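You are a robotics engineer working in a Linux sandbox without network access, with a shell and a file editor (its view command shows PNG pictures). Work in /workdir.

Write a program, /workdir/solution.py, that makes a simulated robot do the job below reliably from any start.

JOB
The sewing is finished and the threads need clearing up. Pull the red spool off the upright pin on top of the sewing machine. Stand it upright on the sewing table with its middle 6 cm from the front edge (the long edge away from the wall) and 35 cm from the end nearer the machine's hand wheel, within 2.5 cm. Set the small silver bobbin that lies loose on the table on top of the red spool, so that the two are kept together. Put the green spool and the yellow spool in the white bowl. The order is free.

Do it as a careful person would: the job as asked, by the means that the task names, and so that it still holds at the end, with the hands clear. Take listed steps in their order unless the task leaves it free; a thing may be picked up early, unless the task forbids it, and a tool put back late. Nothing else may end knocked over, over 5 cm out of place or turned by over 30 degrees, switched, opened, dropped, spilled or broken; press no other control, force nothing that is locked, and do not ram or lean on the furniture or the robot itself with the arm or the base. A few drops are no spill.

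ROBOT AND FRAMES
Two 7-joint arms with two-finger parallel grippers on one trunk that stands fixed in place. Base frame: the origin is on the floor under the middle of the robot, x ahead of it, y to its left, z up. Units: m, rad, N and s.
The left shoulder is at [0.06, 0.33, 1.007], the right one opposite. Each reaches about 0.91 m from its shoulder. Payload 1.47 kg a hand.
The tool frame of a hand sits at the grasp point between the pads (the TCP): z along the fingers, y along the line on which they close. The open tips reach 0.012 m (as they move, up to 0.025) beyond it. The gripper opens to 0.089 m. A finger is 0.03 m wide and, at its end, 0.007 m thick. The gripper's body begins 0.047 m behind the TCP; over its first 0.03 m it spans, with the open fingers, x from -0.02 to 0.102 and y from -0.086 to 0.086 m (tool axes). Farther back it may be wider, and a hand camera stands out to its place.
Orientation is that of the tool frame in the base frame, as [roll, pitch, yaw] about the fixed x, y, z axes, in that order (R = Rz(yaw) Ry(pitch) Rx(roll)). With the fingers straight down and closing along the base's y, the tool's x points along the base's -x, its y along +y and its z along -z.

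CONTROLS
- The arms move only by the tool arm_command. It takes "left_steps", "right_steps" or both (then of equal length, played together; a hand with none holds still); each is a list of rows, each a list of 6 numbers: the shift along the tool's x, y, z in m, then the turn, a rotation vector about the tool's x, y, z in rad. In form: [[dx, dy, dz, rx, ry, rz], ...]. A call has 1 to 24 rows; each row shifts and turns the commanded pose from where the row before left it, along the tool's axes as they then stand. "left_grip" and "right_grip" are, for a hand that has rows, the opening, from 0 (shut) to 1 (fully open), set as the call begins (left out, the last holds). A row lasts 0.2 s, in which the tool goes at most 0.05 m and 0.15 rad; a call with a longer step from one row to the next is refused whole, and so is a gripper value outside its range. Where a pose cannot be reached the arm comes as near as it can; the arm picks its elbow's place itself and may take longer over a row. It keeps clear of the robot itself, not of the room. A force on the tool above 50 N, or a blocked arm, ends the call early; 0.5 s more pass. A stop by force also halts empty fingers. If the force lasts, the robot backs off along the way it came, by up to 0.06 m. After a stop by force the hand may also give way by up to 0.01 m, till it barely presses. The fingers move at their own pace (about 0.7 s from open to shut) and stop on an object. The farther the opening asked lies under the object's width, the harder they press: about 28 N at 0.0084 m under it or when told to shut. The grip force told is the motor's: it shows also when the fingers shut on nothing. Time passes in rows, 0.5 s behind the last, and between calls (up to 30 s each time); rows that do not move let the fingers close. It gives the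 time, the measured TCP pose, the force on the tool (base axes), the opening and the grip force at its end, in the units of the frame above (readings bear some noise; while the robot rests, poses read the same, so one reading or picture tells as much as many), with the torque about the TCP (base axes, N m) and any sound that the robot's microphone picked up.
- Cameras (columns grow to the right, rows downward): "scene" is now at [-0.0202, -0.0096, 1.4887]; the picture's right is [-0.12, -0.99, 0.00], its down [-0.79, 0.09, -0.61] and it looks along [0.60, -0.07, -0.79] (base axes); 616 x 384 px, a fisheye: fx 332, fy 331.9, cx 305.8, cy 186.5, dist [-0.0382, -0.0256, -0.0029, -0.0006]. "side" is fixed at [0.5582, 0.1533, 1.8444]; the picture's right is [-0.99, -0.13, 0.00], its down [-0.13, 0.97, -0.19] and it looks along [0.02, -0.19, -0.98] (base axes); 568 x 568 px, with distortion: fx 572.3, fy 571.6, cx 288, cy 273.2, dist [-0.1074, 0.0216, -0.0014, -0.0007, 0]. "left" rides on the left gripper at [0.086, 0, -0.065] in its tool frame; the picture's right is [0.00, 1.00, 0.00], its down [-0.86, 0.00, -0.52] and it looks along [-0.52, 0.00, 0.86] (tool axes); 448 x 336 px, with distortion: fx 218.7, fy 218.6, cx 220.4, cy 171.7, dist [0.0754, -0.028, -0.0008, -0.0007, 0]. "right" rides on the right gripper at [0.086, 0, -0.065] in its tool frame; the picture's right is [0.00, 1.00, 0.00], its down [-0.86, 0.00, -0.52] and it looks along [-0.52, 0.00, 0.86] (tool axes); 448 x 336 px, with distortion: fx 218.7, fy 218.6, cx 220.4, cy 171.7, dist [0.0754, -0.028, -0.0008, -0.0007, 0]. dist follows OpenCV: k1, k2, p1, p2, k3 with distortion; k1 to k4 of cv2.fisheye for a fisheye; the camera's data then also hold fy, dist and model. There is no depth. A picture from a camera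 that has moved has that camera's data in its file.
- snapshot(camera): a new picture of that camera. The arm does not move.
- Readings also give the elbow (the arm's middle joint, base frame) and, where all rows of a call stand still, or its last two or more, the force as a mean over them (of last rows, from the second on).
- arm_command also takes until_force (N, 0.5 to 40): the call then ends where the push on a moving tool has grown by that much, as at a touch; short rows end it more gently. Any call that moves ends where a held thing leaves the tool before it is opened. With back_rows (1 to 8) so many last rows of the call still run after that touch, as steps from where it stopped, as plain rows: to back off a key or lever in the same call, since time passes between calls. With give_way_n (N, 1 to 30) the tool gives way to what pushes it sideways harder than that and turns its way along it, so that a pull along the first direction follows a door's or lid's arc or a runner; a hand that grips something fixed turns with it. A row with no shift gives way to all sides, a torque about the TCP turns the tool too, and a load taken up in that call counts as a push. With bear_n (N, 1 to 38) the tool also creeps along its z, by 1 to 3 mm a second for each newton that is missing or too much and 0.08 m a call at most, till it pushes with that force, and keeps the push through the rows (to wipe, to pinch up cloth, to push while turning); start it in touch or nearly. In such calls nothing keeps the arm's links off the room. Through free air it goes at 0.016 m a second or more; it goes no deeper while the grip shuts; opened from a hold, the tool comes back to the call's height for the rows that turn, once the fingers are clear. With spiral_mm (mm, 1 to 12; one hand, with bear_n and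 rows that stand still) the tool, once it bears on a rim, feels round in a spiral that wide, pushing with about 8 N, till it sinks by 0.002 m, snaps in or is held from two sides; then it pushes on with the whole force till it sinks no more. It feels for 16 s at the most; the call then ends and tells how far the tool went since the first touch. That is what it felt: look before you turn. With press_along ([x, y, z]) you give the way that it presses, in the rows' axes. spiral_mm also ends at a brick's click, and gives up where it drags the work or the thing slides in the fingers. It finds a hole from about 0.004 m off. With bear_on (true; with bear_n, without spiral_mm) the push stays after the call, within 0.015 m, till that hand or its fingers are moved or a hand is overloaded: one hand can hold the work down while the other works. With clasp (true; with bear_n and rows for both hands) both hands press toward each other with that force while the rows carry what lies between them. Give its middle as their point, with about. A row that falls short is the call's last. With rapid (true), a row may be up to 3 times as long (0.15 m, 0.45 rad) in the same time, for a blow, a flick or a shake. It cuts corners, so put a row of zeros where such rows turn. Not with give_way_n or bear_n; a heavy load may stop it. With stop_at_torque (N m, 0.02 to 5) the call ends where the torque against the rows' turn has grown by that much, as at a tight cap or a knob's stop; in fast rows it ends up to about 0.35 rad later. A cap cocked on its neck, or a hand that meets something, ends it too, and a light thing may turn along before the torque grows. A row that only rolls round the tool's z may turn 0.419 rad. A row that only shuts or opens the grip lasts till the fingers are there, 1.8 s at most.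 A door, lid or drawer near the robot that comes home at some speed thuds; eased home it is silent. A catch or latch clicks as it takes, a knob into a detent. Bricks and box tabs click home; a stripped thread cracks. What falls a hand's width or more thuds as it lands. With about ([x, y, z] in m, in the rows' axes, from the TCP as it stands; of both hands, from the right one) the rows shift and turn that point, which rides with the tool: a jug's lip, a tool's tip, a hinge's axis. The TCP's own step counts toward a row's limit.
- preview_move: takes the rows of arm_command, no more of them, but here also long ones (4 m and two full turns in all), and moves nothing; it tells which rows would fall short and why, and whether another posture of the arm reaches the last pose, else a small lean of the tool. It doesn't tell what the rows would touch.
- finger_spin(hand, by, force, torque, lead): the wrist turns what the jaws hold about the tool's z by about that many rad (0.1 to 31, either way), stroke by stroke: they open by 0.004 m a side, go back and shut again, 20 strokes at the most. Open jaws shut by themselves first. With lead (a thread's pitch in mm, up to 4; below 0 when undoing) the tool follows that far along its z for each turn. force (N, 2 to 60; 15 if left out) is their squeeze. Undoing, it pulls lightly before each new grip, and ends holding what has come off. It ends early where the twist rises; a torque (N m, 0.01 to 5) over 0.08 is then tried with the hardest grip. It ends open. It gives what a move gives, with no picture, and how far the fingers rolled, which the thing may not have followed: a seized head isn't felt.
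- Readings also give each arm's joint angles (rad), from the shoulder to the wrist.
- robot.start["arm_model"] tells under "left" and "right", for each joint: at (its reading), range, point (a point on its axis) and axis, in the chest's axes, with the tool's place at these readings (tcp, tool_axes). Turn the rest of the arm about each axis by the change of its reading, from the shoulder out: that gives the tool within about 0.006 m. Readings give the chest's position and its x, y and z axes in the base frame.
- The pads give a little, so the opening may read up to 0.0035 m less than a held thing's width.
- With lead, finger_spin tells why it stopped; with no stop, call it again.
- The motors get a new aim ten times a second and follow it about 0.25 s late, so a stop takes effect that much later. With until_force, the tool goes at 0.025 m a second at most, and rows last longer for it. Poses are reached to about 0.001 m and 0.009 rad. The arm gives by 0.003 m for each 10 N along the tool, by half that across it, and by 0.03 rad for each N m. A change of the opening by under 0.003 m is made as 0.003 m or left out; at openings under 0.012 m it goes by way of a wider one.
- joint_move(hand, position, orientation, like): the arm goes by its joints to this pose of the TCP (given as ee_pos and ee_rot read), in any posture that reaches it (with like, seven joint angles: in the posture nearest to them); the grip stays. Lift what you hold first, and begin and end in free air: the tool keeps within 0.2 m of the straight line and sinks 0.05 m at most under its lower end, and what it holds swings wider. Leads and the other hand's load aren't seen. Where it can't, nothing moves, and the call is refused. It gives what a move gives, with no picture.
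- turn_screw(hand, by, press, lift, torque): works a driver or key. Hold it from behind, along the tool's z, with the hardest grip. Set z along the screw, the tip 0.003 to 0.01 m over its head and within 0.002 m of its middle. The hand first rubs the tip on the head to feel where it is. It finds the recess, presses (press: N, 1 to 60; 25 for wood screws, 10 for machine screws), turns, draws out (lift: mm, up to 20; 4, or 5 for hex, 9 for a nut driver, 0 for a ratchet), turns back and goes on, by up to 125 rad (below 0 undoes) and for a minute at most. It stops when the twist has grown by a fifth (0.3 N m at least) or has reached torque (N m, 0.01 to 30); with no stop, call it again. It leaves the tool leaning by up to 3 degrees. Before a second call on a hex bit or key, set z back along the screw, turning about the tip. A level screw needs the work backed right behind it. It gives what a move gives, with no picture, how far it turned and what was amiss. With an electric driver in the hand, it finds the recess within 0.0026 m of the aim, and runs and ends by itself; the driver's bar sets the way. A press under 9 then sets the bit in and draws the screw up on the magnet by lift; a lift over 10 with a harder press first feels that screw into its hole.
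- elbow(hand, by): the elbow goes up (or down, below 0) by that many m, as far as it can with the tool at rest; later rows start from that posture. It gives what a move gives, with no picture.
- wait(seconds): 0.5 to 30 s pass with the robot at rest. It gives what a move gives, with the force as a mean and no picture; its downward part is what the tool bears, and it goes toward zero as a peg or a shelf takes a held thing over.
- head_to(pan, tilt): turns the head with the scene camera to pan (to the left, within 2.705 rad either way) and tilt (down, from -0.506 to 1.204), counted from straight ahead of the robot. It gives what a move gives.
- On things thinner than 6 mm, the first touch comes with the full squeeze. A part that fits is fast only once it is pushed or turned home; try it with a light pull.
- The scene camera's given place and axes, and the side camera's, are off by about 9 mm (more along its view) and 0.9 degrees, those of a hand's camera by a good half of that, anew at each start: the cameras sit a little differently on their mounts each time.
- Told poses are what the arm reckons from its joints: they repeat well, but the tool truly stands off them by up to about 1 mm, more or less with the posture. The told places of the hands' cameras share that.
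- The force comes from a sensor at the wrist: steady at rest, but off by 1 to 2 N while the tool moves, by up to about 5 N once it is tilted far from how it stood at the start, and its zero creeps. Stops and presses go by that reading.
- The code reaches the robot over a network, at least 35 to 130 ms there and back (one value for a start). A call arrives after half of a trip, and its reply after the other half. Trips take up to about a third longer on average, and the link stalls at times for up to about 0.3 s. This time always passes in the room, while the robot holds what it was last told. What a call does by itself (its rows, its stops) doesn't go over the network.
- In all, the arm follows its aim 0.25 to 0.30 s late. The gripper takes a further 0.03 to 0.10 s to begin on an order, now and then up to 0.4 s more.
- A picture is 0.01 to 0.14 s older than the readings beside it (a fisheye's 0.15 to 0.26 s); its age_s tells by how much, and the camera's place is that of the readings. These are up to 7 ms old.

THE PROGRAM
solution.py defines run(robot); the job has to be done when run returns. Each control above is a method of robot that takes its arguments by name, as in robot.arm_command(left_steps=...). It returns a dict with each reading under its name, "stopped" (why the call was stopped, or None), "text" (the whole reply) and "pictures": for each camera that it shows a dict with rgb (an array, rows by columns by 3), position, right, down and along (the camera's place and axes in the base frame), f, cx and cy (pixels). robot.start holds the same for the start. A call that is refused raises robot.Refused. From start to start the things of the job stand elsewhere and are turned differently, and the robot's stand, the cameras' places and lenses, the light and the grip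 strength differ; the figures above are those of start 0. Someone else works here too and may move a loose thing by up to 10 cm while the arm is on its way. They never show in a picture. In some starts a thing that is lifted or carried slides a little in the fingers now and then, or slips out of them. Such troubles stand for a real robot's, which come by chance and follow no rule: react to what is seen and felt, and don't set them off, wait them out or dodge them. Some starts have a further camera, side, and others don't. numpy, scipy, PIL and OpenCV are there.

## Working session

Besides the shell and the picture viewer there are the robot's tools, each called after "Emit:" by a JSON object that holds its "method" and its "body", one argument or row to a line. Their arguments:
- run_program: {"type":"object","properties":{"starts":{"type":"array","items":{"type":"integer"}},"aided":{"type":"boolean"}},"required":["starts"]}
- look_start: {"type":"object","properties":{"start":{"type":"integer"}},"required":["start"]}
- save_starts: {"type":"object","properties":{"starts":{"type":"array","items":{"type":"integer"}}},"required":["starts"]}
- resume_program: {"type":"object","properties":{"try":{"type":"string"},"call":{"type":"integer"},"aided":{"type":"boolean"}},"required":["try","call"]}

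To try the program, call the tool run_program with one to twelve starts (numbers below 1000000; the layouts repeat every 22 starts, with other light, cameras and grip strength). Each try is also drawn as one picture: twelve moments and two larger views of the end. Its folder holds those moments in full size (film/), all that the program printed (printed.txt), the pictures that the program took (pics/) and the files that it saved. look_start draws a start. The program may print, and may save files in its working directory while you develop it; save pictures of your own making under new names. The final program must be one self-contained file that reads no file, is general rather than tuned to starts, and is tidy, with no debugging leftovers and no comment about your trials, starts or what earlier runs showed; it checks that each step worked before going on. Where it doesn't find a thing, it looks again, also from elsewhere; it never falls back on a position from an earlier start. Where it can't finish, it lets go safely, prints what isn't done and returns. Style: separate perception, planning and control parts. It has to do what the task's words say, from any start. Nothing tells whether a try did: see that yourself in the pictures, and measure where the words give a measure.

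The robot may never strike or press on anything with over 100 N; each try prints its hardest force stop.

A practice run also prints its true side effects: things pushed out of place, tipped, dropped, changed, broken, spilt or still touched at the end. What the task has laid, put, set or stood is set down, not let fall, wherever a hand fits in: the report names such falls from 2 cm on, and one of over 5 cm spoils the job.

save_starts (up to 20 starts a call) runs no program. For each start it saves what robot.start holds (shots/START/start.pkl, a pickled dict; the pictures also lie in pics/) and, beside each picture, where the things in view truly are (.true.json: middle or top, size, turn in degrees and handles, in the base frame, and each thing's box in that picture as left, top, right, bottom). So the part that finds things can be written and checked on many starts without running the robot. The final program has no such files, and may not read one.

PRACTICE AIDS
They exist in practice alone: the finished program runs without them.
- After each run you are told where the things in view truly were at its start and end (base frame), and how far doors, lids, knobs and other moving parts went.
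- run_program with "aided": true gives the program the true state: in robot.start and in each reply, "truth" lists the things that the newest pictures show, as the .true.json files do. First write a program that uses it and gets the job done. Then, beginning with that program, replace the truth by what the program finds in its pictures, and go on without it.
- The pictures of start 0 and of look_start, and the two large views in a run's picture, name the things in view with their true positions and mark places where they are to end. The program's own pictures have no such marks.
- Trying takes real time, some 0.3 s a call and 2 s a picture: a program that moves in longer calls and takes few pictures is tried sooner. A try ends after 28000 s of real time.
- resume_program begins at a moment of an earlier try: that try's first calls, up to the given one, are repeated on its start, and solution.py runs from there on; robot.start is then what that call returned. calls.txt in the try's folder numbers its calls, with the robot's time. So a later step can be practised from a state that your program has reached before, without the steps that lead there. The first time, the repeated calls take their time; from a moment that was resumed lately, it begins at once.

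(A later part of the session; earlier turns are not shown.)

```bash
cd /workdir && cat src/d_plan.py src/e_ctrl.py
```

```text
# ======================================================================================
# Planning
# ======================================================================================

ARM_REACH = 0.649      # from the shoulder to the wrist
LEAST_ROOM = 0.004     # between the hand and anything that it is not meant to touch
GOOD_ROOM = 0.018
APPROACH_PLAY = 0.019  # how much wider than a thing the jaws are on the way to it
RELEASE_PLAY = 0.013


@dataclass
class Grasp:
    hand: str
    pose: np.ndarray
    hover: np.ndarray   # where the straight approach begins
    lifted: np.ndarray
    opening: float
    cost: float

    def moved(self, shift):
        return replace(self, **{name: shifted(getattr(self, name), shift) for name in ("pose", "hover", "lifted")})

    def resembles(self, hand, pose):
        return hand == self.hand and np.abs((pose - self.pose) * (10, 10, 10, 1, 1)).sum() < 0.45


@dataclass
class Placement:
    pose: np.ndarray
    above: np.ndarray   # where the straight descent begins
    look: np.ndarray    # from where the camera sees the spot past the held thing
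    depth: float
    cost: float


@dataclass
class Spot:
    """Where a thing may be set down."""
    foot: np.ndarray
    cost: float = 0.0
    lean: float = 0.0          # how far from upright the thing may be as it is let go
    rise: float = 0.025        # over the foot, where the descent begins
    depth: float = 0.012       # under the foot, where it is given up
    aside: tuple = (0.0, 0.0)  # shift of the foot: distance, and direction from the hand's azimuth


def between(start, end, step, turn):
    """Evenly spaced poses from start to end, both included."""
    change = end - start
    count = max(1, math.ceil(np.linalg.norm(change[:3]) / step), math.ceil(np.hypot(*change[3:]) / turn))
    return np.linspace(start, end, count + 1)


def viewpoint(aim, distance, azimuth, tilt):
    """The pose from which the hand's camera looks at a point from that distance; angles in degrees."""
    pose = np.array([*aim, math.radians(azimuth), math.radians(tilt)])
    sight = np.array([-0.52, 0.0, 0.855])
    return shifted(pose, -tool_axes(pose) @ (CAMERA_IN_TOOL + distance * sight))


def grasp_pose(point, tip_height, azimuth, tilt, width):
    """The pose that has the pads around a point and their lowest corners at that height."""
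    pose = np.array([point[0], point[1], tip_height, azimuth, tilt])
    side = 1.0 if tilt >= 0 else -1.0
    corner = tool_axes(pose) @ (-side * FINGER_HALF_WIDTH, 0.0, finger_tip(width))
    behind = side * 0.012 * (1 - abs(tilt) / (math.pi / 4))
    return shifted(pose, -corner - behind * heading(azimuth))


class Planner:
    """Chooses grasps, placements and routes that are in reach and clear of the obstacles."""

    def __init__(self, shoulders, loose):
        self.shoulders = shoulders
        self.solids = MACHINE + BOLTS + ROOM + list(loose)

    def room(self, poses, opening=None, held=None):
        """Least gap between the obstacles and the hand, or what it holds, at each pose."""
        hand = np.zeros((0, 4)) if opening is None else hand_spheres(opening)
        spheres = hand if held is None else np.vstack([hand, held_points(held)])
        flat = np.reshape(poses, (-1, 5))
        points = flat[:, None, :3] + spheres[:, :3] @ tool_axes(flat).transpose(0, 2, 1)
        radii = spheres[:, 3]
        low, high = points.min(0).min(0) - 0.08, points.max(0).max(0) + 0.08
        # The height of the table is known well, so the finger tips may come closer to it.
        gaps = np.minimum(TABLE.distance(points), PLATE.distance(points)) - radii
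        gaps *= np.r_[np.where(hand[:, 3] > 0, 1.0, 7.0), np.full(len(spheres) - len(hand), 1.4)]
        for solid in self.solids:
            if (solid.outline.min(0) < high).all() and (solid.outline.max(0) > low).all():
                gaps = np.minimum(gaps, solid.distance(points) - radii)
        return gaps.min(1).reshape(np.shape(poses)[:-1])

    def travel_room(self, poses, opening, held):
        """Room on a way, along which a load may slide down between the pads."""
        room = self.room(poses, opening, held)
        if held is None:
            return room
        lowered = poses - 0.75 * held.kind.slide * np.r_[UP, 0.0, 0.0]
        points = lowered[:, None, :3] + held_points(held)[:, :3] @ tool_axes(lowered).transpose(0, 2, 1)
        gaps = np.min([solid.distance(points).min(1) for solid in self.solids], 0)
        return np.minimum(room, np.maximum(gaps, 0.006))

    def bearing(self, hand, point):
        offset = point[..., :2] - self.shoulders[hand][:2]
        return np.arctan2(offset[..., 1], offset[..., 0])

    def slack(self, hand, poses, wrist=1):
        """How far the arm is from being stretched out or folded up; wrist is -1 if it has flipped."""
        offset = poses[..., :3] - self.shoulders[hand]
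        along = tool_axes(poses)[..., 2]
        out = offset / np.linalg.norm(offset, axis=-1, keepdims=True) + 1.2 * UP
        out -= along * (out * along).sum(-1, keepdims=True)
        out /= np.linalg.norm(out, axis=-1, keepdims=True) + 1e-9
        span = np.linalg.norm(offset - WRIST_BACK * along - wrist * WRIST_OFFSET * out, axis=-1)
        return np.minimum(ARM_REACH - span, span - 0.19)

    def strain(self, hand, poses):
        """Cost of each pose for the arm; infinite where it is out of reach."""
        slack = self.slack(hand, poses)
        cost = (poses[..., 3] - self.bearing(hand, poses)) ** 2 + 20 * np.maximum(0.06 - slack, 0)
        cost += 1.2 * ramp(-self.slack(hand, poses, wrist=-1), -0.01, 0.02)
        return np.where(slack > 0.012, cost, math.inf)

    @staticmethod
    def tightness(room):
        return 120 * max(0.0, GOOD_ROOM - room) if room >= LEAST_ROOM else math.inf

    def grasp_poses(self, hand, thing):
        """Ways to put the jaws around a thing, as pose, opening and cost."""
        bearing, kind = self.bearing(hand, thing.centre), thing.kind
        if thing.upright:
            ways = [(turn, kind.width, 0.0) for turn in np.radians(np.arange(-90, 91, 10))]
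            tilts = np.arange(8, 73, 8)
            holds = [(0.0, kind.tip_height, 0.0)]
            holds.append((0.0, PLATE_TOP + kind.tip_height, 1.0) if kind is BOBBIN else (0.0, 0.007, 1.5))
        else:
            along = math.atan2(thing.axis[1], thing.axis[0]) - bearing
            ways = [(along + turn + skew, kind.width, abs(skew))
                    for turn in (0, math.pi) for skew in (0.0, -0.3, 0.3, -0.6, 0.6)]
            if kind is SPOOL:  # by its two ends
                ways += [(along + side * math.pi / 2, 2 * kind.half, 0.25) for side in (-1, 1)]
            tilts = np.arange(-32, 73, 8)
            holds = [(0.0, 0.003, 0.0), (0.5 * kind.half, 0.003, 0.4), (0.0, 0.009, 0.6)]
        for (turn, width, skew), tilt, (back, height, cost) in itertools.product(ways, np.radians(tilts), holds):
            if abs(wrap(turn)) < 2.4 and (back == 0 or width == kind.width):
                azimuth = bearing + wrap(turn)
                point = thing.at(-back * np.sign(thing.axis @ heading(azimuth)))
                cost += 1.5 * (tilt - kind.tilt) ** 2 + 3 * skew + HANDS.index(hand)
                yield (grasp_pose(point, thing.bottom + height, azimuth, tilt, width),
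                       width + APPROACH_PLAY + 0.035 * skew, cost)

    def complete(self, hand, thing, pose, opening, cost):
        """The grasp at a pose with the best ways in and out, or None if there are none."""
        held, back = thing.gripped(pose), -tool_axes(pose)[:, 2]
        ways_in = [back + 0.4 * UP, UP, back - 0.6 * back[2] * UP + 1e-3 * UP]
        hovers = np.array([shifted(pose, 0.06 * way / np.linalg.norm(way)) for way in ways_in])
        rooms_in = self.room(np.linspace(pose, hovers, 6), opening).min(0)
        if thing.bottom > PIN_SEAT / 2:
            lifts = np.array([shifted(pose, 0.049 * UP)])
            rooms_out = self.room(np.linspace(pose, lifts, 4), opening).min(0)
        else:
            ways_out = [0.018 * UP] + [0.012 * UP + 0.025 * heading(pose[3] + turn) for turn in (3.1, 2.3, -2.3)]
            lifts = np.array([shifted(pose, way) for way in ways_out])
            rooms_out = np.minimum(self.room(np.linspace(pose, lifts, 3), held.width).min(0),
                                   LEAST_ROOM + 2.5 * self.room(lifts, held=held))
        costs_in, costs_out = (
            [self.tightness(room) + 0.2 * min(index, 2) if self.slack(hand, end) > 0.012 else math.inf
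             for index, (room, end) in enumerate(zip(rooms, ends))]
            for rooms, ends in ((rooms_in, hovers), (rooms_out, lifts)))
        cost += max(min(costs_in), min(costs_out))
        if cost == math.inf:
            return None
        return Grasp(hand, pose, hovers[np.argmin(costs_in)], lifts[np.argmin(costs_out)], opening, cost)

    def placement_poses(self, hand, held, spots):
        """Ways to put a held thing on the spots, whatever is in the way."""
        erect = math.atan2(held.axis[0], -held.axis[2])
        if held.kind is BOBBIN:  # it may lie on either face
            erect = BOBBIN.tilt + wrap(2 * (erect - BOBBIN.tilt)) / 2
        tilts = [erect, erect - 0.25, erect + 0.25]
        tilts += [tilt for tilt in (0.15, 0.45, 0.75, 1.05) if abs(tilt - erect) > 0.4]
        for tilt in (tilt for tilt in tilts if -0.6 < tilt < 1.62):
            lean = math.pi / 2 if abs(held.axis[1]) > 0.9 else abs(tilt - erect)
            thing = held.from_tool(np.array([0.0, 0.0, 0.0, 0.0, tilt]))
            for spot in (spot for spot in spots if lean <= spot.lean):
                for azimuth in self.bearing(hand, spot.foot) + np.radians(np.arange(-75, 76, 15)):
                    foot = spot.foot + spot.aside[0] * heading(azimuth + spot.aside[1])
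                    end = np.array([*(foot - thing.centre[0] * heading(azimuth) - thing.bottom * UP), azimuth, tilt])
                    above = shifted(end, spot.rise * UP)
                    look = shifted(above, 0.008 * UP - 0.04 * heading(azimuth))
                    yield Placement(end, above, look, spot.depth, spot.cost + 2 * math.sqrt(lean))

    def placements(self, hand, held, spots):
        """All clear ways to set down a held thing."""
        opening = held.width + RELEASE_PLAY
        found = list(self.placement_poses(hand, held, spots))
        if found:
            poses = np.array([(place.pose, place.above) for place in found])
            costs = self.strain(hand, poses).max(1)
            usable = (costs < math.inf) & (self.room(poses[:, 0], opening) >= LEAST_ROOM)
            found = [replace(found[index], cost=found[index].cost + costs[index]) for index in np.flatnonzero(usable)]
        if not found:
            return []
        ends, aboves, looks = (np.array([getattr(place, name) for place in found])
                               for name in ("pose", "above", "look"))
        way_in = np.stack([shifted(ends, 0.01 * UP), (shifted(ends, 0.01 * UP) + aboves) / 2, aboves, looks])
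        way_out = np.stack([shifted(ends, height * UP) for height in (0.0, 0.02, 0.05)] + [aboves, looks])
        rooms = np.minimum(self.room(way_out, opening).min(0), 2.5 * self.room(way_in, held=held).min(0))
        found = [replace(place, cost=place.cost + self.tightness(room)) for place, room in zip(found, rooms)]
        return [place for place in found if place.cost < math.inf]

    def transfers(self, thing, spots, placer, earlier):
        """Grasps with a placement that suits each, the best first; those like earlier ones come late."""
        queue, order, known = [], itertools.count(), {}
        for hand in HANDS:
            for pose, opening, cost in self.grasp_poses(hand, thing):
                cost += self.strain(hand, pose) + 2 * sum(grasp.resembles(hand, pose) for grasp in earlier)
                if cost < math.inf and self.room(pose, opening) >= LEAST_ROOM:
                    heapq.heappush(queue, (cost, next(order), (hand, thing, pose, opening, cost), None))
        # Each candidate is worked out further, and queued anew, only when it is the best so far.
        while queue:
            _, _, grasp, place = heapq.heappop(queue)
            if place is not None:
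                yield grasp, place
            elif not isinstance(grasp, Grasp):
                grasp = self.complete(*grasp)
                if grasp is not None:
                    heapq.heappush(queue, (grasp.cost, next(order), grasp, None))
            else:
                held = thing.gripped(grasp.pose)
                hold = (grasp.hand, *np.round(held.centre / 0.006), *np.round(held.axis, 2))
                if hold not in known:
                    known[hold] = placer.placements(grasp.hand, held, spots)
                costs = [place.cost + 0.2 * (place.pose[3] - grasp.pose[3]) ** 2 for place in known[hold]]
                if costs:
                    heapq.heappush(queue, (grasp.cost + min(costs), next(order), grasp, known[hold][np.argmin(costs)]))

    def route(self, hand, start, goal, opening, held=None):
        """Poses of a clear way to the goal. A load stays low and over the table where it can."""
        nodes = [start, goal] + [
            shifted(end, up * UP - back * heading(end[3])) for end in (start, goal)
            for up, back in itertools.product((0.0, 0.03, 0.07, 0.14), (0.0, 0.05, 0.11)) if up or back]
        low, high = sorted((start[2], goal[2]))
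        for point in itertools.product((-0.32, -0.2, -0.16, -0.12), np.arange(-0.35, 0.36, 0.07),
                                       (low, low + 0.05, low + 0.11, high, 0.32)):
            done, left = (np.linalg.norm(end[:3] - point) for end in (start, goal))
            nodes.append(np.r_[point, start[3:] + (goal[3:] - start[3:]) * done / (done + left + 1e-9)])
        nodes = np.array(nodes)
        rooms = self.travel_room(nodes, opening, held)
        usable = (rooms > GOOD_ROOM) & (self.slack(hand, nodes) > 0.02)
        usable[:2] = True
        nodes, rooms = nodes[usable], rooms[usable]
        lengths = np.linalg.norm((nodes[:, None] - nodes) * (1, 1, 1, 0.1, 0.1), axis=-1)
        risks = np.ones(len(nodes))
        if held is not None:
            beyond = np.maximum(TABLE_X[0] + 0.015 - nodes[:, 0], 0)
            risks += 25 * np.maximum(nodes[:, 2] - low, 0) + 200 * beyond
        costs = lengths * (risks[:, None] + risks) / 2 + 0.03
        checked = set()
        for _ in range(400):
            total, before = dijkstra(costs, indices=0, return_predecessors=True)
            if not np.isfinite(total[1]):
                break
            chain = [1]
            while chain[0] != 0:
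                chain.insert(0, before[chain[0]])
            for a, b in zip(chain, chain[1:]):
                if (a, b) not in checked:
                    if not self.is_clear(hand, nodes[[a, b]], rooms[[a, b]], opening, held):
                        costs[a, b] = costs[b, a] = 0  # no edge
                        break
                    checked.add((a, b))
            else:
                return list(nodes[chain[1:]])
        return None

    def is_clear(self, hand, ends, rooms, opening, held):
        """Whether a straight move keeps good room, or at least what its tight ends have."""
        poses = between(*ends, 0.01, 0.06)
        gone = np.linalg.norm(poses[:, None, :3] - ends[:, :3], axis=-1)
        needed = np.minimum((rooms - 0.002 + 0.1 * gone).min(1), 0.014)
        in_reach = (self.slack(hand, poses[1:]) > 0.005).all()
        return in_reach and (self.travel_room(poses, opening, held) >= needed).all()


def bowl_spots(bowl):
    """Spots in the bowl; the far side first, so that the near side stays free."""
    return [Spot(bowl.centre + (Bowl.FLOOR + height) * UP, cost + 0.15 * abs(direction), lean=math.pi,
                 rise=Bowl.HEIGHT - Bowl.FLOOR - height + 0.03, depth=height + 0.012, aside=(distance, direction))
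            for distance, height, cost in ((0.018, 0.0, 0.0), (0.029, 0.008, 2.0), (0.015, 0.026, 5.0))
            for direction in np.radians(np.arange(-135, 181, 45))]


def red_spots():
    """The red spool's spot, and a few close by in case it is tight there."""
    return [Spot(RED_SPOT + (x, y, 0.0), 70 * math.hypot(x, y), lean=0.26)
            for x, y in ((0, 0), (0, -0.011), (0, 0.011), (0.011, 0), (-0.011, 0))]


def spool_top(spool):
    return [Spot(spool.at(SPOOL.half), rise=0.016, depth=0.006)]


def spare_spots(thing, others):
    """Open places on the table near a thing, away from the red spool's spot."""
    feet = [np.array([x, y, 0.0]) for x in (-0.175, -0.135) for y in np.arange(-0.29, 0.2, 0.04)]
    feet = [foot for foot in feet if np.linalg.norm(foot - RED_SPOT) > 0.08
            and all(solid.distance(foot + 0.03 * UP) > 0.05 for solid in others)]
    gaps = [np.linalg.norm((foot - thing.centre)[:2]) for foot in feet]
    # A bobbin that was taken by its rim is let go aslant, and topples onto its face.
    ways = ((0.0, 0.0, 0.8), (0.008, 2.0, 0.8)) if thing.kind is BOBBIN else ((0.0, 0.0, 0.26), (0.0, 4.0, math.pi))
    return [Spot(feet[index] + height * UP, cost + 3 * gaps[index], lean)
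            for index in np.argsort(gaps)[:6] for height, cost, lean in ways]


# ======================================================================================
# Control
# ======================================================================================

FULL_OPENING = 0.0887
MOST_ROWS = 24
TOUCH = 3.0  # N


@dataclass(frozen=True)
class Posture:
    """A pose of the right hand in the base frame, which the left hand mirrors, and joints to suit."""
    pose: tuple
    joints: tuple

    def tool(self, hand):
        pose = np.multiply(self.pose, 1 if hand == "right" else (1, -1, 1, -1, 1))
        return pose[:3], tool_axes(pose)


# Both leave the head's view of the table free. A tucked arm is also out of the other arm's way.
READY = Posture((0.66, -0.42, 1.02, -0.14, 0.26), (-0.17, 0.24, 0.03, 1.67, 0.0, 0.97, 0.0))
TUCKED = Posture((0.44, -0.41, 1.10, 0.0, 0.52), (-0.2, -0.7, 0.0, 2.45, 0.15, 0.95, -0.25))


class Body:
    """The robot's arms and cameras, addressed in the table frame."""

    def __init__(self, robot, calibration):
        self.robot, self.calibration, self.readings = robot, calibration, robot.start

    def call(self, name, **arguments):
        try:
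            reply = getattr(self.robot, name)(**arguments)
        except self.robot.Refused as refusal:
            raise Trouble(f"{name} was refused: {refusal}") from refusal
        if "left_ee_pos" in reply:
            self.readings = reply
        return reply

    def to_table(self, point):
        origin, axes = self.calibration.frame()
        return (np.array(point) - origin) @ axes

    def shoulders(self):
        chest = np.array(self.readings["chest position"])
        return {hand: self.to_table(chest + self.robot.start["arm_model"][hand]["point"][0])
                for hand in HANDS}

    def tool(self, hand):
        """Position and axes of the tool in the base frame."""
        return (np.array(self.readings[f"{hand}_ee_pos"]),
                Rotation.from_euler("xyz", self.readings[f"{hand}_ee_rot"]).as_matrix())

    def as_pose(self, hand, position, axes):
        position, axes = self.to_table(position), self.calibration.frame()[1].T @ axes
        out = position - self.shoulders()[hand]
        bearing = math.atan2(out[1], out[0])
        azimuth = bearing + wrap(math.atan2(axes[0, 1], -axes[1, 1]) - bearing)
        return np.r_[position, azimuth, math.atan2(axes[:, 2] @ heading(azimuth), -axes[2, 2])]

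    def pose(self, hand):
        return self.as_pose(hand, *self.tool(hand))

    def opening(self, hand):
        return self.readings[f"{hand}_gripper_width"]

    def rows(self, hand, poses):
        """Steps in the tool's own axes that lead from where it is through the poses."""
        origin, frame = self.calibration.frame()
        position, axes = self.tool(hand)
        rows = []
        for pose in poses:
            new_position, new_axes = origin + frame @ pose[:3], frame @ tool_axes(pose)
            turn = Rotation.from_matrix(axes.T @ new_axes).as_rotvec()
            rows.append([float(value) for value in (*((new_position - position) @ axes), *turn)])
            position, axes = new_position, new_axes
        return rows

    def can_follow(self, hand, poses):
        reply = self.call("preview_move", **{f"{hand}_steps": self.rows(hand, poses)})
        return "fall short" not in reply["text"]

    def reaches(self, hand, path):
        """Whether the arm can follow a path from its present posture, judged in coarse steps."""
        corners = [self.pose(hand), *path]
        for coarseness in (1, 2, 4, 8):
            poses = [pose for ends in zip(corners, corners[1:])
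                     for pose in between(*ends, 0.05 * coarseness, 0.2 * coarseness)[1:]]
            if len(poses) <= MOST_ROWS:
                break
        return self.can_follow(hand, poses[:MOST_ROWS])

    def move(self, hand, target, step=0.035, touch=None):
        """Go straight to a pose. With touch (N), stop at a contact and tell whether there was one."""
        options = {} if touch is None else {"until_force": touch}
        start = self.pose(hand)
        poses = between(start, target, step, min(0.11, 5 * step))[1:]
        for first in range(0, len(poses), MOST_ROWS):
            part = poses[first:first + MOST_ROWS]
            if np.abs(target - start).max() > 0.035 and not self.can_follow(hand, part):
                raise Trouble(f"the {hand} arm cannot reach that far")
            stopped = self.call("arm_command", **{f"{hand}_steps": self.rows(hand, part)}, **options)["stopped"]
            if stopped and "left the tool" in stopped:
                raise Trouble(f"the load slipped out of the {hand} hand")
            if stopped and touch is None:
                raise Trouble(f"the {hand} hand {stopped}")
            if stopped:
                return True
        error = self.pose(hand) - target
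        if np.linalg.norm(error[:3]) > 0.006 or np.abs(error[3:]).max() > 0.05:
            raise Trouble(f"the {hand} hand fell short of its pose")
        return False

    def settle(self, hand, target):
        """Go to a pose close by, to within a millimetre."""
        for _ in range(2):
            if np.abs((self.pose(hand) - target) * (1, 1, 1, 0.05, 0.05)).max() > 0.001:
                self.move(hand, target, step=0.01)

    def feel_down(self, hand, pose, depth):
        """Lower the hand through a pose until it touches; gives the height over the pose, or None."""
        height = math.inf
        for _ in range(4):
            near = shifted(pose, 0.022 * UP)
            early = self.pose(hand)[2] > near[2] + 0.005 and self.move(hand, near, step=0.004, touch=TOUCH)
            if not early and not self.move(hand, shifted(pose, -depth * UP), step=0.0015, touch=TOUCH):
                return None
            # A stop that comes early may be the sensor's noise, so it has to come twice.
            before, height = height, self.pose(hand)[2] - pose[2]
            if height < 0.003 or before - height < 0.002:
                break
        return height

    def set_opening(self, hand, opening):
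        grip = min(opening / FULL_OPENING, 1.0)
        self.call("arm_command", **{f"{hand}_steps": [[0.0] * 6], f"{hand}_grip": grip})

    def grips(self, hand, width):
        """Shut the jaws; tells whether they stopped at the width that was expected."""
        self.set_opening(hand, 0.0)
        return -0.0035 < self.opening(hand) - width < 0.006

    def has_load(self, hand):
        return self.opening(hand) > 0.008

    def is_in(self, hand, posture):
        return (np.abs(np.subtract(self.readings[f"{hand}_joint angles"], posture.joints)).max() < 0.45
                and np.linalg.norm(self.tool(hand)[0] - posture.tool(hand)[0]) < 0.02)

    def is_wound(self, hand):
        """Whether the arm would swing wide on its way to a posture."""
        joints = self.readings[f"{hand}_joint angles"]
        return abs(joints[0]) > 1.8 or abs(joints[4]) > 1.5

    def take(self, hand, posture):
        if not self.is_in(hand, posture):
            position, axes = posture.tool(hand)
            reply = self.call("joint_move", hand=hand, position=position.tolist(), like=list(posture.joints),
                              orientation=Rotation.from_matrix(axes).as_euler("xyz").tolist())
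            if reply["stopped"]:
                raise Trouble(f"the {hand} arm was stopped: {reply['stopped']}")

    def view(self, camera):
        picture = self.call("snapshot", camera=camera)["pictures"][camera]
        fingers = []
        if camera in HANDS:
            position, axes = self.tool(camera)
            fingers = [position + outline @ axes.T for outline in finger_outlines(self.opening(camera))]
        return View(camera, picture, self.calibration, fingers)
```

```bash
cd /workdir && cat src/f_job.py; cat dev/wrap.py
```

```text
# ======================================================================================
# The job
# ======================================================================================

NAMES = ("bowl", *SPOOLS, "bobbin")
GOALS = {"green": "the green spool in the bowl", "yellow": "the yellow spool in the bowl",
         "red": "the red spool upright on its spot", "bobbin": "the bobbin on the red spool"}
HEAD_POSES = ((0.0, 0.85), (0.0, 0.6), (0.5, 0.85), (-0.5, 0.85))  # pan and tilt

# Views for a hand's camera, as aim, distance, azimuth and tilt. The survey shows the edges of the
# table and the plate from several sides; the search looks into the corners as well.
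SURVEY = {
    "right": [((-0.10, -0.22, 0), 0.36, 0, 35), ((-0.15, -0.2, 0), 0.25, -50, 30),
              ((-0.12, -0.12, 0), 0.27, 70, 40), ((-0.10, 0.0, 0), 0.30, 20, 60)],
    "left": [((-0.13, 0.15, 0), 0.36, 0, 40), ((-0.15, 0.2, 0), 0.27, 45, 35),
             ((-0.13, 0.0, 0), 0.27, -70, 40), ((-0.10, 0.05, 0), 0.30, -20, 60)],
}
SEARCH = {
    "right": [((-0.12, -0.24, 0), 0.28, 0, 35), ((-0.14, -0.04, 0), 0.28, 20, 40),
              ((-0.02, -0.2, 0), 0.25, 40, 65), ((0.09, -0.26, 0), 0.28, 10, 60),
              ((-0.05, 0.0, 0), 0.25, 20, 75), ((0.0, 0.0, PIN_SEAT), 0.2, 25, 60),
              ((0.13, -0.1, 0), 0.3, 55, 70)],
    "left": [((-0.14, 0.14, 0), 0.28, -15, 40), ((-0.05, 0.1, 0), 0.25, -15, 75),
             ((-0.12, 0.38, 0), 0.3, 0, 40), ((0.1, 0.4, 0), 0.3, 0, 60)],
}

SPOT_TOLERANCE = 0.016   # of the red spool
STACK_TOLERANCE = 0.007  # of the bobbin on it
MOST_ROUNDS = 45
MOST_ATTEMPTS = 10       # on one thing


def label(name):
    return f"{name} spool" if name in SPOOLS else name


class Job:
    def __init__(self, robot):
        self.calibration, self.scene = Calibration(), Scene()
        self.body = Body(robot, self.calibration)
        self.hand = None   # the one that is out of its tucked posture
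        self.held = None   # what it holds, in its tool frame
        self.surveyed, self.lost = set(), set()
        self.attempts = {name: [] for name in GOALS}  # the grasps tried on each thing

    # Moving about

    def pose(self):
        return self.body.pose(self.hand)

    def planner(self, *but):
        return Planner(self.body.shoulders(), self.scene.solids(*but))

    def route(self, goal):
        return self.planner().route(self.hand, self.pose(), goal, self.body.opening(self.hand), self.held)

    def follow(self, path):
        for pose in path:
            self.body.move(self.hand, pose, 0.035 if self.held is None else 0.02)

    def go(self, goal):
        path = self.route(goal)
        if path is None or not self.body.reaches(self.hand, path):
            raise Trouble(f"the {self.hand} hand has no clear way")
        self.follow(path)

    def withdraw(self):
        """Back the hand off from where it is, the way that leaves the most room."""
        pose, planner = self.pose(), self.planner()
        back = -heading(pose[3])
        ends = [shifted(pose, 0.05 * way) for way in (UP, UP + 0.5 * back, 0.5 * UP + back, 0.1 * UP + back)]
        rooms = [planner.room(between(pose, end, 0.01, 1.0)[1:], self.body.opening(self.hand)) for end in ends]
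        self.body.move(self.hand, ends[int(np.argmax([min(room.min(), 0.01) for room in rooms]))], 0.01, touch=10)

    def come_back(self):
        """Go to a posture or, if the joints forbid that, to free air from where they can be unwound."""
        hand, body, pose = self.hand, self.body, self.pose()
        ready, tucked = (body.as_pose(hand, *posture.tool(hand)) for posture in (READY, TUCKED))
        goals = [] if body.is_wound(hand) else [(ready, READY)]
        for y in (tucked[1], (tucked[1] + pose[1]) / 2, pose[1]):
            goals += [(np.r_[tucked[0], y, tucked[2], pose[3:] + share * (tucked - pose)[3:]], TUCKED)
                      for share in (1.0, 0.5, 0.0)]
        for goal, posture in goals:
            path = self.route(goal)
            if path is not None and body.reaches(hand, path):
                self.follow(path)
                with contextlib.suppress(Trouble):
                    body.take(hand, posture)
                    return
        self.withdraw()
        raise Trouble(f"the {hand} hand has no clear way back")

    def park(self, posture=READY):
        hand, body = self.hand, self.body
        if hand is None:
            return
        if not (body.is_in(hand, READY) or body.is_in(hand, TUCKED)):
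            self.come_back()
        body.take(hand, posture)
        self.hand = None if posture is TUCKED else hand

    def use(self, hand):
        """Make that hand the working one."""
        if hand != self.hand:
            self.park(TUCKED)
            self.hand = hand
            self.body.take(hand, READY)
        if hand not in self.surveyed:
            self.survey()

    def visit(self, view):
        """Take the working hand to a viewpoint, if it is well clear and in reach."""
        pose, planner = viewpoint(*view), self.planner()
        if planner.slack(self.hand, pose) < 0.015 or planner.room(pose, self.body.opening(self.hand)) < 0.03:
            return False
        path = self.route(pose)
        if path is None or not self.body.reaches(self.hand, path):
            return False
        self.follow(path)
        return True

    # Looking

    def look(self):
        """Look with the working hand; gives the view and the names of the things that it shows."""
        view = self.body.view(self.hand)
        return view, self.scene.update(view, self.held and self.held.from_tool(self.pose()))

    def overview(self):
        self.park()
        return self.scene.update(self.body.view("scene"))

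    def find_table(self):
        for pan, tilt in HEAD_POSES:
            self.body.call("head_to", pan=pan, tilt=tilt)
            view = self.body.view("scene")
            if self.calibration.locate_table(view):
                self.scene.update(view)
                self.calibration.add(view, MACHINE + self.scene.solids(margin=0.01))
                self.scene.things.clear()
                self.scene.update(view)
                return
        raise Trouble("the sewing table is not to be seen")

    def survey(self):
        """Learn how the working hand's camera sits, and see what lies on the table."""
        views = []
        for view in SURVEY[self.hand]:
            if self.visit(view):
                views.append(self.body.view(self.hand))
                self.calibration.add(views[-1], MACHINE + self.scene.solids(margin=0.01))
        if len(views) < 2:
            raise Trouble(f"the {self.hand} hand cannot look over the table")
        self.surveyed.add(self.hand)
        for view in views:
            self.scene.update(view)
        self.park()

    def search_views(self, hand, names):
        """Views of where those things last were, then of the whole table."""
        aims = [self.scene.things[name].centre for name in sorted(names) if name in self.scene.things]
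        return [(aim, 0.24, math.degrees(self.planner().bearing(hand, aim)), tilt)
                for tilt in (60, 40) for aim in aims] + SEARCH[hand]

    def search(self, names):
        """Look about until those things are seen, or else count them as lost; gives all that was seen."""
        seen = set()
        for hand in HANDS:
            for view in self.search_views(hand, names - seen):
                if names <= seen:
                    return seen
                self.use(hand)
                if self.visit(view):
                    seen |= self.look()[1]
        for name in names - seen:
            self.scene.forget(name)
            self.lost.add(name)
        return seen

    def inspect(self):
        """See everything afresh, from close by and with the arms out of the way."""
        seen = self.search({"bobbin"} | {name for name in SPOOLS if not self.is_placed(name)})
        seen |= self.overview()
        self.search(set(NAMES) - seen - self.lost)

    # Handling

    def check_on(self, name, tolerance):
        """Look at a thing; gives how it has shifted, or None if that is more than the tolerance."""
        before = self.scene.things[name]
        view, seen = self.look()
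        in_bowl = self.scene.bowl is not None and self.scene.bowl.holds(before.centre)
        hiding = MACHINE + self.scene.solids(name, "bowl" if in_bowl else name)
        hiding += [] if self.held is None else [self.held.from_tool(self.pose()).solid(0.006)]
        if name not in seen and view.sees(before.solid(), hiding) > 0.85:
            self.scene.forget(name)
        after = self.scene.things.get(name)
        if after is None or displacement(after, before) > tolerance:
            return None
        return after.centre - before.centre

    def pick(self, name, grasp):
        """Take a thing up. Gives False, with the hand clear, if things have moved meanwhile."""
        hand, body = self.hand, self.body
        body.set_opening(hand, grasp.opening)
        self.go(grasp.hover)
        shift = self.check_on(name, 0.008)
        if shift is None:
            return False
        grasp = grasp.moved(shift)
        if self.planner(name).room(np.linspace(grasp.hover, grasp.pose, 6), grasp.opening).min() < LEAST_ROOM - 0.001:
            return False
        body.settle(hand, grasp.hover)
        blocked = all(body.move(hand, grasp.pose, 0.005, touch=TOUCH + 1) for _ in range(2))
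        if blocked and np.linalg.norm((self.pose() - grasp.pose)[:3]) > 0.003:
            body.move(hand, grasp.hover, 0.01)
            raise Trouble(f"the fingers met something on their way to the {label(name)}")
        shift = self.check_on(name, 0.007)
        if shift is None:
            body.move(hand, grasp.hover, 0.01)
            return False
        if np.linalg.norm(shift) > 0.0025:
            grasp = grasp.moved(shift)
            body.move(hand, grasp.pose, 0.003, touch=TOUCH + 1)
        held = self.scene.things[name].gripped(self.pose())
        if not body.grips(hand, held.width):
            body.set_opening(hand, grasp.opening)
            body.move(hand, grasp.hover, 0.01)
            raise Trouble(f"the jaws did not close on the {label(name)}")
        self.held = held
        self.scene.forget(name)
        body.move(hand, grasp.lifted, 0.01)
        return True

    def choose_placement(self, spots, tried, haste):
        """The best placement from where the hand is; the more haste, the more one at hand is worth."""
        pose = self.pose()

        def cost(place):
            change = place.look - pose
            near_tried = sum(np.linalg.norm((place.pose - other.pose)[:3]) < 0.015 for other in tried)
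            at_hand = np.linalg.norm(change * (1, 1, 1, 0.1, 0.1)) < 0.015
            return place.cost + 0.2 * change[3] ** 2 + 3 * near_tried - haste * at_hand

        places = self.placer(self.held.name).placements(self.hand, self.held, spots)
        for place in sorted(places, key=cost)[:12]:
            if self.body.reaches(self.hand, [place.look, place.above, place.pose]):
                return place
        raise Trouble(f"there is no clear place in reach for the {label(self.held.name)}")

    def placer(self, name):
        """A planner for setting a thing down; the red spool is no obstacle to the bobbin on it."""
        stacking = name == "bobbin" and self.is_placed("red")
        return self.planner(name, *(["red"] if stacking else []))

    def place(self, spots, support=None):
        """Set the held thing down on one of the spots, which follow a support if that moves."""
        hand, body, name, tried = self.hand, self.body, self.held.name, []
        looked_from = None
        for haste in range(9):
            place = self.choose_placement(spots(), tried, haste)
            if looked_from is None or np.linalg.norm((place.look - looked_from) * (1, 1, 1, 0.1, 0.1)) > 0.015:
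                self.go(place.look)
                view, _ = self.look()
                if support == "red":
                    pose = self.pose()
                    self.held = held_bobbin(view, self.held.from_tool(pose), pose[3]).in_tool(pose)
                looked_from = self.pose()
                continue
            looked_from = None
            body.settle(hand, place.above)
            if support is not None and self.check_on(support, 0.006) is None:
                continue
            height = body.feel_down(hand, place.pose, place.depth)
            if not body.has_load(hand):
                raise Trouble(f"the {label(name)} slipped out of the fingers")
            if height is not None and height < self.held.kind.slide:
                self.release()
                return
            tried.append(place)
            body.move(hand, place.above, 0.01)
        raise Trouble(f"the {label(name)} could not be set down")

    def release(self):
        thing = self.held.from_tool(self.pose())
        self.body.set_opening(self.hand, self.held.width + RELEASE_PLAY)
        self.held = None
        self.body.move(self.hand, shifted(self.pose(), 0.05 * UP), 0.01)
        self.scene.expect(thing)
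        self.check_on(thing.name, math.inf)

    def set_aside(self):
        """Set the held thing down on an open place or, failing that, on whatever is under it."""
        thing = self.held.from_tool(self.pose())
        try:
            self.place(lambda: spare_spots(thing, self.scene.solids()))
        except Trouble:
            if self.held is None or not self.body.has_load(self.hand):
                raise
            pose = self.pose()
            self.body.feel_down(self.hand, shifted(pose, -self.held.from_tool(pose).bottom * UP), 0.01)
            self.release()

    def recover(self):
        """Empty the hand, bring it back and look again."""
        for _ in range(4):
            try:
                if self.held is not None and self.body.has_load(self.hand):
                    self.set_aside()
                elif self.held is not None:
                    self.body.set_opening(self.hand, self.held.width + RELEASE_PLAY)
                    self.held = None
                    self.withdraw()
                    self.look()
                self.overview()
                return
            except Trouble as trouble:
                print(f"While recovering: {trouble}.")

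    # The sequence

    def is_placed(self, name):
        thing, bowl, red = (self.scene.things.get(key) for key in (name, "bowl", "red"))
        if thing is None:
            return False
        if name == "red":
            return stands_on_table(red) and np.linalg.norm((red.centre - RED_SPOT)[:2]) < SPOT_TOLERANCE
        if name == "bobbin":
            return (stands_on_table(red) and thing.bottom > SPOOL.half
                    and np.linalg.norm((thing.centre - red.centre)[:2]) < STACK_TOLERANCE)
        return bowl is not None and bowl.holds(thing.centre)

    def spots_in_bowl(self):
        return [] if self.scene.bowl is None else bowl_spots(self.scene.bowl)

    def spots_on_red(self):
        return spool_top(self.scene.things["red"]) if self.is_placed("red") else []

    def steps(self):
        """What can be done now, as (thing, its spots, what they rest on), in the order of preference."""
        things = self.scene.things
        bobbin = things.get("bobbin")

        def aside(name):
            thing = things[name]
            return name, lambda: spare_spots(thing, self.scene.solids(name)), None

        loose = [name for name in ("green", "yellow") if name in things and not self.is_placed(name)]
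        steps = [(name, self.spots_in_bowl, "bowl") for name in sorted(loose, key=lambda n: things[n].centre[0])]
        in_the_way = bobbin is not None and not self.is_placed("red") and (
            bobbin.bottom > SPOOL.half or np.linalg.norm((bobbin.centre - RED_SPOT)[:2]) < 0.045)
        if in_the_way:
            steps.append(aside("bobbin"))
        if "red" in things and not self.is_placed("red"):
            if not in_the_way or len(self.attempts["bobbin"]) >= MOST_ATTEMPTS:
                steps += [("red", red_spots, None), aside("red")][:1 if things["red"].upright else 2]
        elif bobbin is not None and self.is_placed("red") and not self.is_placed("bobbin"):
            steps += [("bobbin", self.spots_on_red, "red"), aside("bobbin")][:1 if bobbin.upright else 2]
        return [step for step in steps if len(self.attempts[step[0]]) < MOST_ATTEMPTS]

    def choose_grasp(self, name, spots):
        """The best grasp from which the arm can go on to set the thing down, or None."""
        thing = self.scene.things[name]
        options = self.planner(name).transfers(thing, spots, self.placer(name), self.attempts[name][:-1])
        for grasp, place in itertools.islice(options, 25):
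            self.use(grasp.hand)
            if self.body.reaches(grasp.hand, [grasp.hover, grasp.pose, grasp.lifted, place.look, place.pose]):
                return grasp
        return None

    def do_a_step(self):
        """Move one thing on; gives False if there is nothing that can be done."""
        for name, spots, support in self.steps():
            thing = self.scene.things[name]
            grasp = self.choose_grasp(name, spots())
            if displacement(thing, self.scene.things.get(name, thing)) > 0.008 or name not in self.scene.things:
                return True
            if grasp is None:
                continue
            self.attempts[name].append(grasp)
            if self.pick(name, grasp.moved(self.scene.things[name].centre - thing.centre)):
                self.place(spots, support)
                self.overview()
            return True
        return False

    def prepare(self):
        for hand in reversed(HANDS):
            try:
                self.body.take(hand, TUCKED)
            except Trouble:
                self.body.take(hand, READY)
                self.body.take(hand, TUCKED)
        self.find_table()

    def work(self):
        inspected = False
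        for _ in range(MOST_ROUNDS):
            try:
                if not self.surveyed:
                    self.use(HANDS[0])
                self.lost -= set(self.scene.things)
                self.search(set(NAMES) - set(self.scene.things) - self.lost)
                if self.do_a_step():
                    inspected = False
                elif inspected:
                    return
                else:
                    self.inspect()
                    inspected = True
            except Trouble as trouble:
                print(f"Starting over: {trouble}.")
                self.recover()


def run(robot):
    job = Job(robot)
    try:
        job.prepare()
        job.work()
        job.park(TUCKED)
    except Trouble as trouble:
        print(f"Stopping: {trouble}.")
        job.recover()
    left = [goal for name, goal in GOALS.items() if not job.is_placed(name)]
    print("Not done: " + "; ".join(left) + "." if left else "Done.")


# ---- development wrapper ----
import time, pickle
_run = run
class Rec:
    def __init__(s, r):
        s.r = r; s.start = r.start; s.Refused = r.Refused; s.job = None; s.truth=None
        s.log = [('start', '', {}, dict(r.start, pictures={}))]; s.out = open('trace.txt', 'w'); s.t=0; s.fmax=0
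    def say(s, *a):
        print('%6.1f' % s.t, *a, file=s.out, flush=True)
    def __getattr__(s, n):
        def f(**k):
            import sys
            fr = sys._getframe(); tags = []
            while fr:
                if isinstance(fr.f_locals.get('self'), Job) and fr.f_code.co_name != 'w': tags.append(fr.f_code.co_name)
                fr = fr.f_back
            tag = '/'.join(t for t in tags[::-1] if t not in ('work', 'do_a_step'))
            o = HOOK(s, n, k, tag) or getattr(s.r, n)(**k)
            j = s.job
            st = dict(held=j.held and (j.held.name, j.held.centre, j.held.axis), table=j.calibration.table.copy(), mounts=j.calibration.mounts.copy(),
                      things={m: (t.centre.copy(), t.axis.copy()) for m, t in j.scene.things.items()})
            s.log.append((n, tag, k, dict(o, state=st, pictures=o.get('pictures', {}) if n == 'snapshot' else {})))
            s.t = o.get('time', s.t)
            if n == 'snapshot': s.truth = o.get('truth'); s.tag = tag
            if n == 'preview_move' and 'short' in o['text']: s.say('   preview', tag, o['text'][:150])
            if o.get('stopped') and ('as was asked' not in o['stopped'] or 'pick' in tag): s.say('   STOP', tag, o['stopped'][:120])
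            if n == 'arm_command':
                for h in HANDS:
                    F = np.linalg.norm(o[h + '_contact_force'])
                    if F > 7: s.say('   force', tag, o[h + '_contact_force'])
            return o
        return f
def HOOK(s, n, k, tag): return None
def run(robot):
    np.set_printoptions(precision=3, suppress=True, linewidth=200)
    rec = Rec(robot)
    def after(cls, name, fn):
        old = getattr(cls, name)
        def w(self, *a, **k):
            t = time.process_time()
            r = old(self, *a, **k); fn(self, r, time.process_time() - t, *a, **k); return r
        setattr(cls, name, w)
    after(Job, '__init__', lambda self, r, t, *a: setattr(rec, 'job', self))
    last = {}
    def upd(self, seen, t, view, held=None):
        line = []
        for n in NAMES:
            th = self.things.get(n)
            if th is None:
                if n in last: line.append(n + ':FORGOT'); del last[n]
                continue
            txt = ''
            if n not in last or displacement(th, last[n]) > 0.004: txt += '%s%s' % (th.centre, '' if th.axis[2] > .9 else th.axis)
            last[n] = th
            if rec.truth and n in seen and 'survey' not in rec.tag:
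                kind = {'bowl': 'batter bowl', 'bobbin': 'bobbin'}.get(n, 'thread spool')
                c = [rec.job.body.to_table(x['centre']) - th.centre for x in rec.truth if x['name'] == kind]
                if c:
                    e = min(c, key=lambda v: np.linalg.norm(v[:2])); txt += '(%d,%d)' % (round(e[0] * 1e3), round(e[1] * 1e3))
            if n in seen or txt: line.append(n[:3] + txt)
        rec.say(view.camera, rec.tag, ' '.join(line), 'cpu %.1f' % t)
    after(Scene, 'update', upd)
    after(Job, 'choose_grasp', lambda self, g, t, n, *a: rec.say('GRASP', n, g and (g.hand, g.pose[:3], np.degrees(g.pose[3:]).round(), round(g.cost, 2)), 'cpu %.1f' % t))
    after(Job, 'choose_placement', lambda self, p, t, *a: rec.say('PLACE', p.pose[:3], np.degrees(p.pose[3:]).round(), round(p.cost, 2), 'held', self.held.centre, 'cpu %.1f' % t))
    after(Body, 'feel_down', lambda self, r, t, *a: rec.say('DOWN', r and round(r, 4)))
    after(Body, 'grips', lambda self, r, t, h, k: r or rec.say('NOGRIP', self.opening(h)))
    after(Job, 'recover', lambda self, r, t: rec.say('RECOVERED'))
    after(Job, 'route', lambda self, r, t, g: (r is None or len(r) > 1 or t > 1) and rec.say('  route', r and [q[:3] for q in r], 'cpu %.1f' % t))
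    try:
        _run(rec)
    finally:
        rec.say('END table', rec.job.calibration.table)
        pickle.dump(rec.log, open('log.pkl', 'wb'))
```

```bash
cd /workdir && cat build.sh && ./build.sh dev/wrap.py && cat dev/rl.py dev/an.py dev/drop.py
```

```text
#!/bin/sh
cd /workdir
cat src/a_head.py src/b_model.py src/c_percept.py src/d_plan.py src/e_ctrl.py src/f_job.py "$@" > solution.py
python3 -c "import ast;ast.parse(open('solution.py').read())" && wc -l solution.py
1924 solution.py
"""replay helper: load new-style logs"""
import pickle,glob,sys,os
src=''.join(open('/workdir/src/'+f).read() for f in('a_head.py','b_model.py','c_percept.py','d_plan.py','e_ctrl.py','f_job.py'))
open('/workdir/dev/_sol.py','w').write(src); sys.path.insert(0,'/workdir/dev')
from _sol import *
from PIL import Image
np.set_printoptions(precision=3,suppress=True,linewidth=200)
class Fake:
    def __init__(s,start): s.start=start; s.Refused=KeyError
    def snapshot(s,camera): return s.o
def snaps(run,final=True):
    L=pickle.load(open(f'/workdir/runs/{run}/log.pkl','rb')); fk=Fake(L[0][3])
    for i,(n,tag,k,o) in enumerate(L):
        if n!='snapshot':
            if 'left_ee_pos' in o: last=o
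            continue
        st=o['state']; cal=Calibration(); cs=L[-1][3]['state'] if final else st
        cal.table,cal.mounts=cs['table'],cs['mounts']
        b=Body(fk,cal); b.readings=last; fk.o=o; v=b.view(k['camera'])
        sc=Scene()
        for m,(c,a) in st['things'].items(): sc.expect(Bowl(c) if m=='bowl' else Thing(m,c,a))
        held=st['held'] and k['camera'] in HANDS and Thing(*st['held']).from_tool(b.pose(k['camera'])) or None
        T=[(t['name'],b.to_table(t['centre']),t.get('tilt')) for t in o.get('truth',[]) if t['name'] in('bobbin','thread spool','batter bowl')]
        yield dict(i=i,t=o.get('time',last['time']),tag=tag,view=v,scene=sc,held=held,truth=T,body=b,rgb=o['pictures'][k['camera']]['rgb'])
def mont(ims,cols=3,out='/workdir/dev/m.png',scale=1):
    ims=[np.asarray(i).astype(np.uint8) for i in ims]
    if scale!=1: ims=[cv2.resize(i,None,fx=scale,fy=scale,interpolation=cv2.INTER_CUBIC) for i in ims]
    h=max(i.shape[0] for i in ims); w=max(i.shape[1] for i in ims); rows=-(-len(ims)//cols)
    M=np.zeros((rows*h,cols*w,3),np.uint8)
    for k,i in enumerate(ims): M[k//cols*h:k//cols*h+i.shape[0],k%cols*w:k%cols*w+i.shape[1]]=i
    Image.fromarray(M).save(out)
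def at(run,t): return min(snaps(run),key=lambda s:abs(s['t']-t))
def crop(s,p,r=30,k=5):
    c=s['view'].project(np.array(p))[0].round().astype(int); im=np.pad(np.asarray(s['rgb']),((r,r),(r,r),(0,0)))
    c=np.clip(c,0,np.array(s['rgb'].shape[1::-1])-1)
    return cv2.resize(im[c[1]:c[1]+2*r,c[0]:c[0]+2*r],None,fx=k,fy=k,interpolation=cv2.INTER_CUBIC)
import sys,re,glob
for d in sorted(glob.glob('/workdir/runs/'+sys.argv[1]+'*')):
    print('==',d[14:])
    for l in open(d+'/trace.txt'):
        big=any(max(abs(int(a)),abs(int(b)))>int(sys.argv[2] if len(sys.argv)>2 else 4) for a,b in re.findall(r'\((-?\d+),(-?\d+)\)',l)) and 'find_table' not in l
        dn=re.search(r'DOWN (\S+)',l)
        forgot='FORGOT' in l and 'place/look' not in l
        if big or forgot or re.search('STOP|force|preview|NOGRIP|FORCED|RECOV|None|left',l) or (dn and abs(float(dn[1]))>0.003): print(l.rstrip().replace('array','').replace('np.float64','')[:200])

def HOOK(s, n, k, tag, S={}):
    j = s.job
    if 'rng' not in S:
        S['rng'] = rng = np.random.default_rng(int(np.asarray(s.start['pictures']['scene']['rgb']).sum()))
        S['due'] = {'red': int(rng.integers(3, 24)), 'bobbin': int(rng.integers(2, 14))}
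    if n != 'arm_command' or j.held is None or 'follow' not in tag or j.held.name not in S['due']: return None
    key = j.hand + '_steps'; rows = k[key]; name = j.held.name
    if S['due'][name] > len(rows): S['due'][name] -= len(rows); return None
    m = S['due'].pop(name)
    s.r.arm_command(**{key: rows[:m]})
    s.r.arm_command(**{key: [[0.0] * 6] * 2, j.hand + '_grip': (j.held.width + 0.008) / 0.0887})
    o = s.r.arm_command(**{key: [[0.0] * 6], j.hand + '_grip': 0.0})
    s.say('FORCED DROP', name, j.body.to_table(o[j.hand + '_ee_pos']))
    return dict(o, stopped='the held thing left the tool')
```

Emit:
{"method": "run_program", "body": {
  "starts": [2214,2219],
  "aided": true
}}

```text
start 2214: the program ran to its end; ended at 205 s after 182 calls; force stops 0; side effects: none; picture: runs/022_start2214/film.png
truly, at the start (base frame, m): thread spool middle [0.815, 0.06, 0.991], turned 0.0 degrees; sewing table middle [0.815, 0.17, 0.378], turned -90.0 degrees; bobbin middle [0.772, -0.286, 0.766], turned -47.0 degrees; thread spool middle [0.617, -0.082, 0.783], turned -23.0 degrees; batter bowl middle [0.672, 0.143, 0.794], turned 83.0 degrees; thread spool middle [0.7, -0.233, 0.783], turned 73.0 degrees
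truly, at the end (base frame, m): thread spool middle [0.634, 0.04, 0.783], turned 22.0 degrees; sewing table middle [0.815, 0.17, 0.378], turned -90.0 degrees; bobbin middle [0.635, 0.042, 0.813], turned -12.0 degrees; thread spool middle [0.686, 0.153, 0.802], turned -8.0 degrees; batter bowl middle [0.672, 0.143, 0.794], turned 83.0 degrees; thread spool middle [0.657, 0.132, 0.802], turned 102.0 degrees
truly, parts that move: sewing machine wheel turns from 0 (shut) to 360 (open) degrees: 0 at the start, 0 to 0 on the way, 0 at the end; upper right sewing drawer slides from 0 (shut) to 281 (open) mm: 0 at the start, 0 to 0 on the way, 0 at the end; bottom right notions cabinet drawer slides from 0 (shut) to 125 (open) mm: 0 at the start, 0 to 0 on the way, 0 at the end; third right notions cabinet drawer slides from 0 (shut) to 125 (open) mm: 0 at the start, 0 to 0 on the way, 0 at the end; bottom third notions cabinet drawer slides from 0 (shut) to 125 (open) mm: 0 at the start, 0 to 0 on the way, 0 at the end; second right notions cabinet drawer slides from 0 (shut) to 125 (open) mm: 0 at the start, 0 to 0 on the way, 0 at the end; lower right sewing drawer slides from 0 (shut) to 281 (open) mm: 0 at the start, 0 to 0 on the way, 0 at the end; presser foot lever slides from 0 (shut) to 20 (open) mm: 0 at the start, 0 to 0 on the way, 0 at the end
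Done.

start 2219: the program ran to its end; ended at 254 s after 217 calls; force stops 0; side effects: none; picture: runs/022_start2219/film.png
truly, at the start (base frame, m): thread spool middle [0.815, 0.01, 0.991], turned 0.0 degrees; sewing table middle [0.815, 0.12, 0.378], turned -90.0 degrees; bobbin middle [0.732, -0.317, 0.766], turned 43.0 degrees; thread spool middle [0.701, -0.034, 0.783], turned 2.0 degrees; batter bowl middle [0.648, 0.23, 0.794], turned 165.0 degrees; thread spool middle [0.699, -0.155, 0.783], turned -151.0 degrees
truly, at the end (base frame, m): thread spool middle [0.636, -0.01, 0.783], turned 3.0 degrees; sewing table middle [0.815, 0.12, 0.378], turned -90.0 degrees; bobbin middle [0.636, -0.011, 0.813], turned 71.0 degrees; thread spool middle [0.666, 0.23, 0.802], turned 22.0 degrees; batter bowl middle [0.648, 0.23, 0.794], turned 166.0 degrees; thread spool middle [0.631, 0.227, 0.802], turned -144.0 degrees; cloth patch middle [0.718, 0.478, 0.761], its own corners [[0.637, 0.559, 0.761], [0.638, 0.401, 0.761], [0.795, 0.399, 0.763], [0.794, 0.557, 0.761]], 100% lying open
truly, parts that move: top do key slides from 0 (shut) to 7 (open) mm: -0 at the start, -0 to -0 on the way, -0 at the end; high si key slides from 0 (shut) to 7 (open) mm: -0 at the start, -0 to -0 on the way, -0 at the end; sewing machine wheel turns from 0 (shut) to 360 (open) degrees: 0 at the start, 0 to 0 on the way, 0 at the end; upper right sewing drawer slides from 0 (shut) to 281 (open) mm: 0 at the start, 0 to 0 on the way, 0 at the end; bottom right notions cabinet drawer slides from 0 (shut) to 125 (open) mm: 0 at the start, 0 to 0 on the way, 0 at the end; third right notions cabinet drawer slides from 0 (shut) to 125 (open) mm: 0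 at the start, 0 to 0 on the way, 0 at the end; bottom third notions cabinet drawer slides from 0 (shut) to 125 (open) mm: 0 at the start, 0 to 0 on the way, 0 at the end; second right notions cabinet drawer slides from 0 (shut) to 125 (open) mm: 0 at the start, 0 to 0 on the way, 0 at the end
Done.
```

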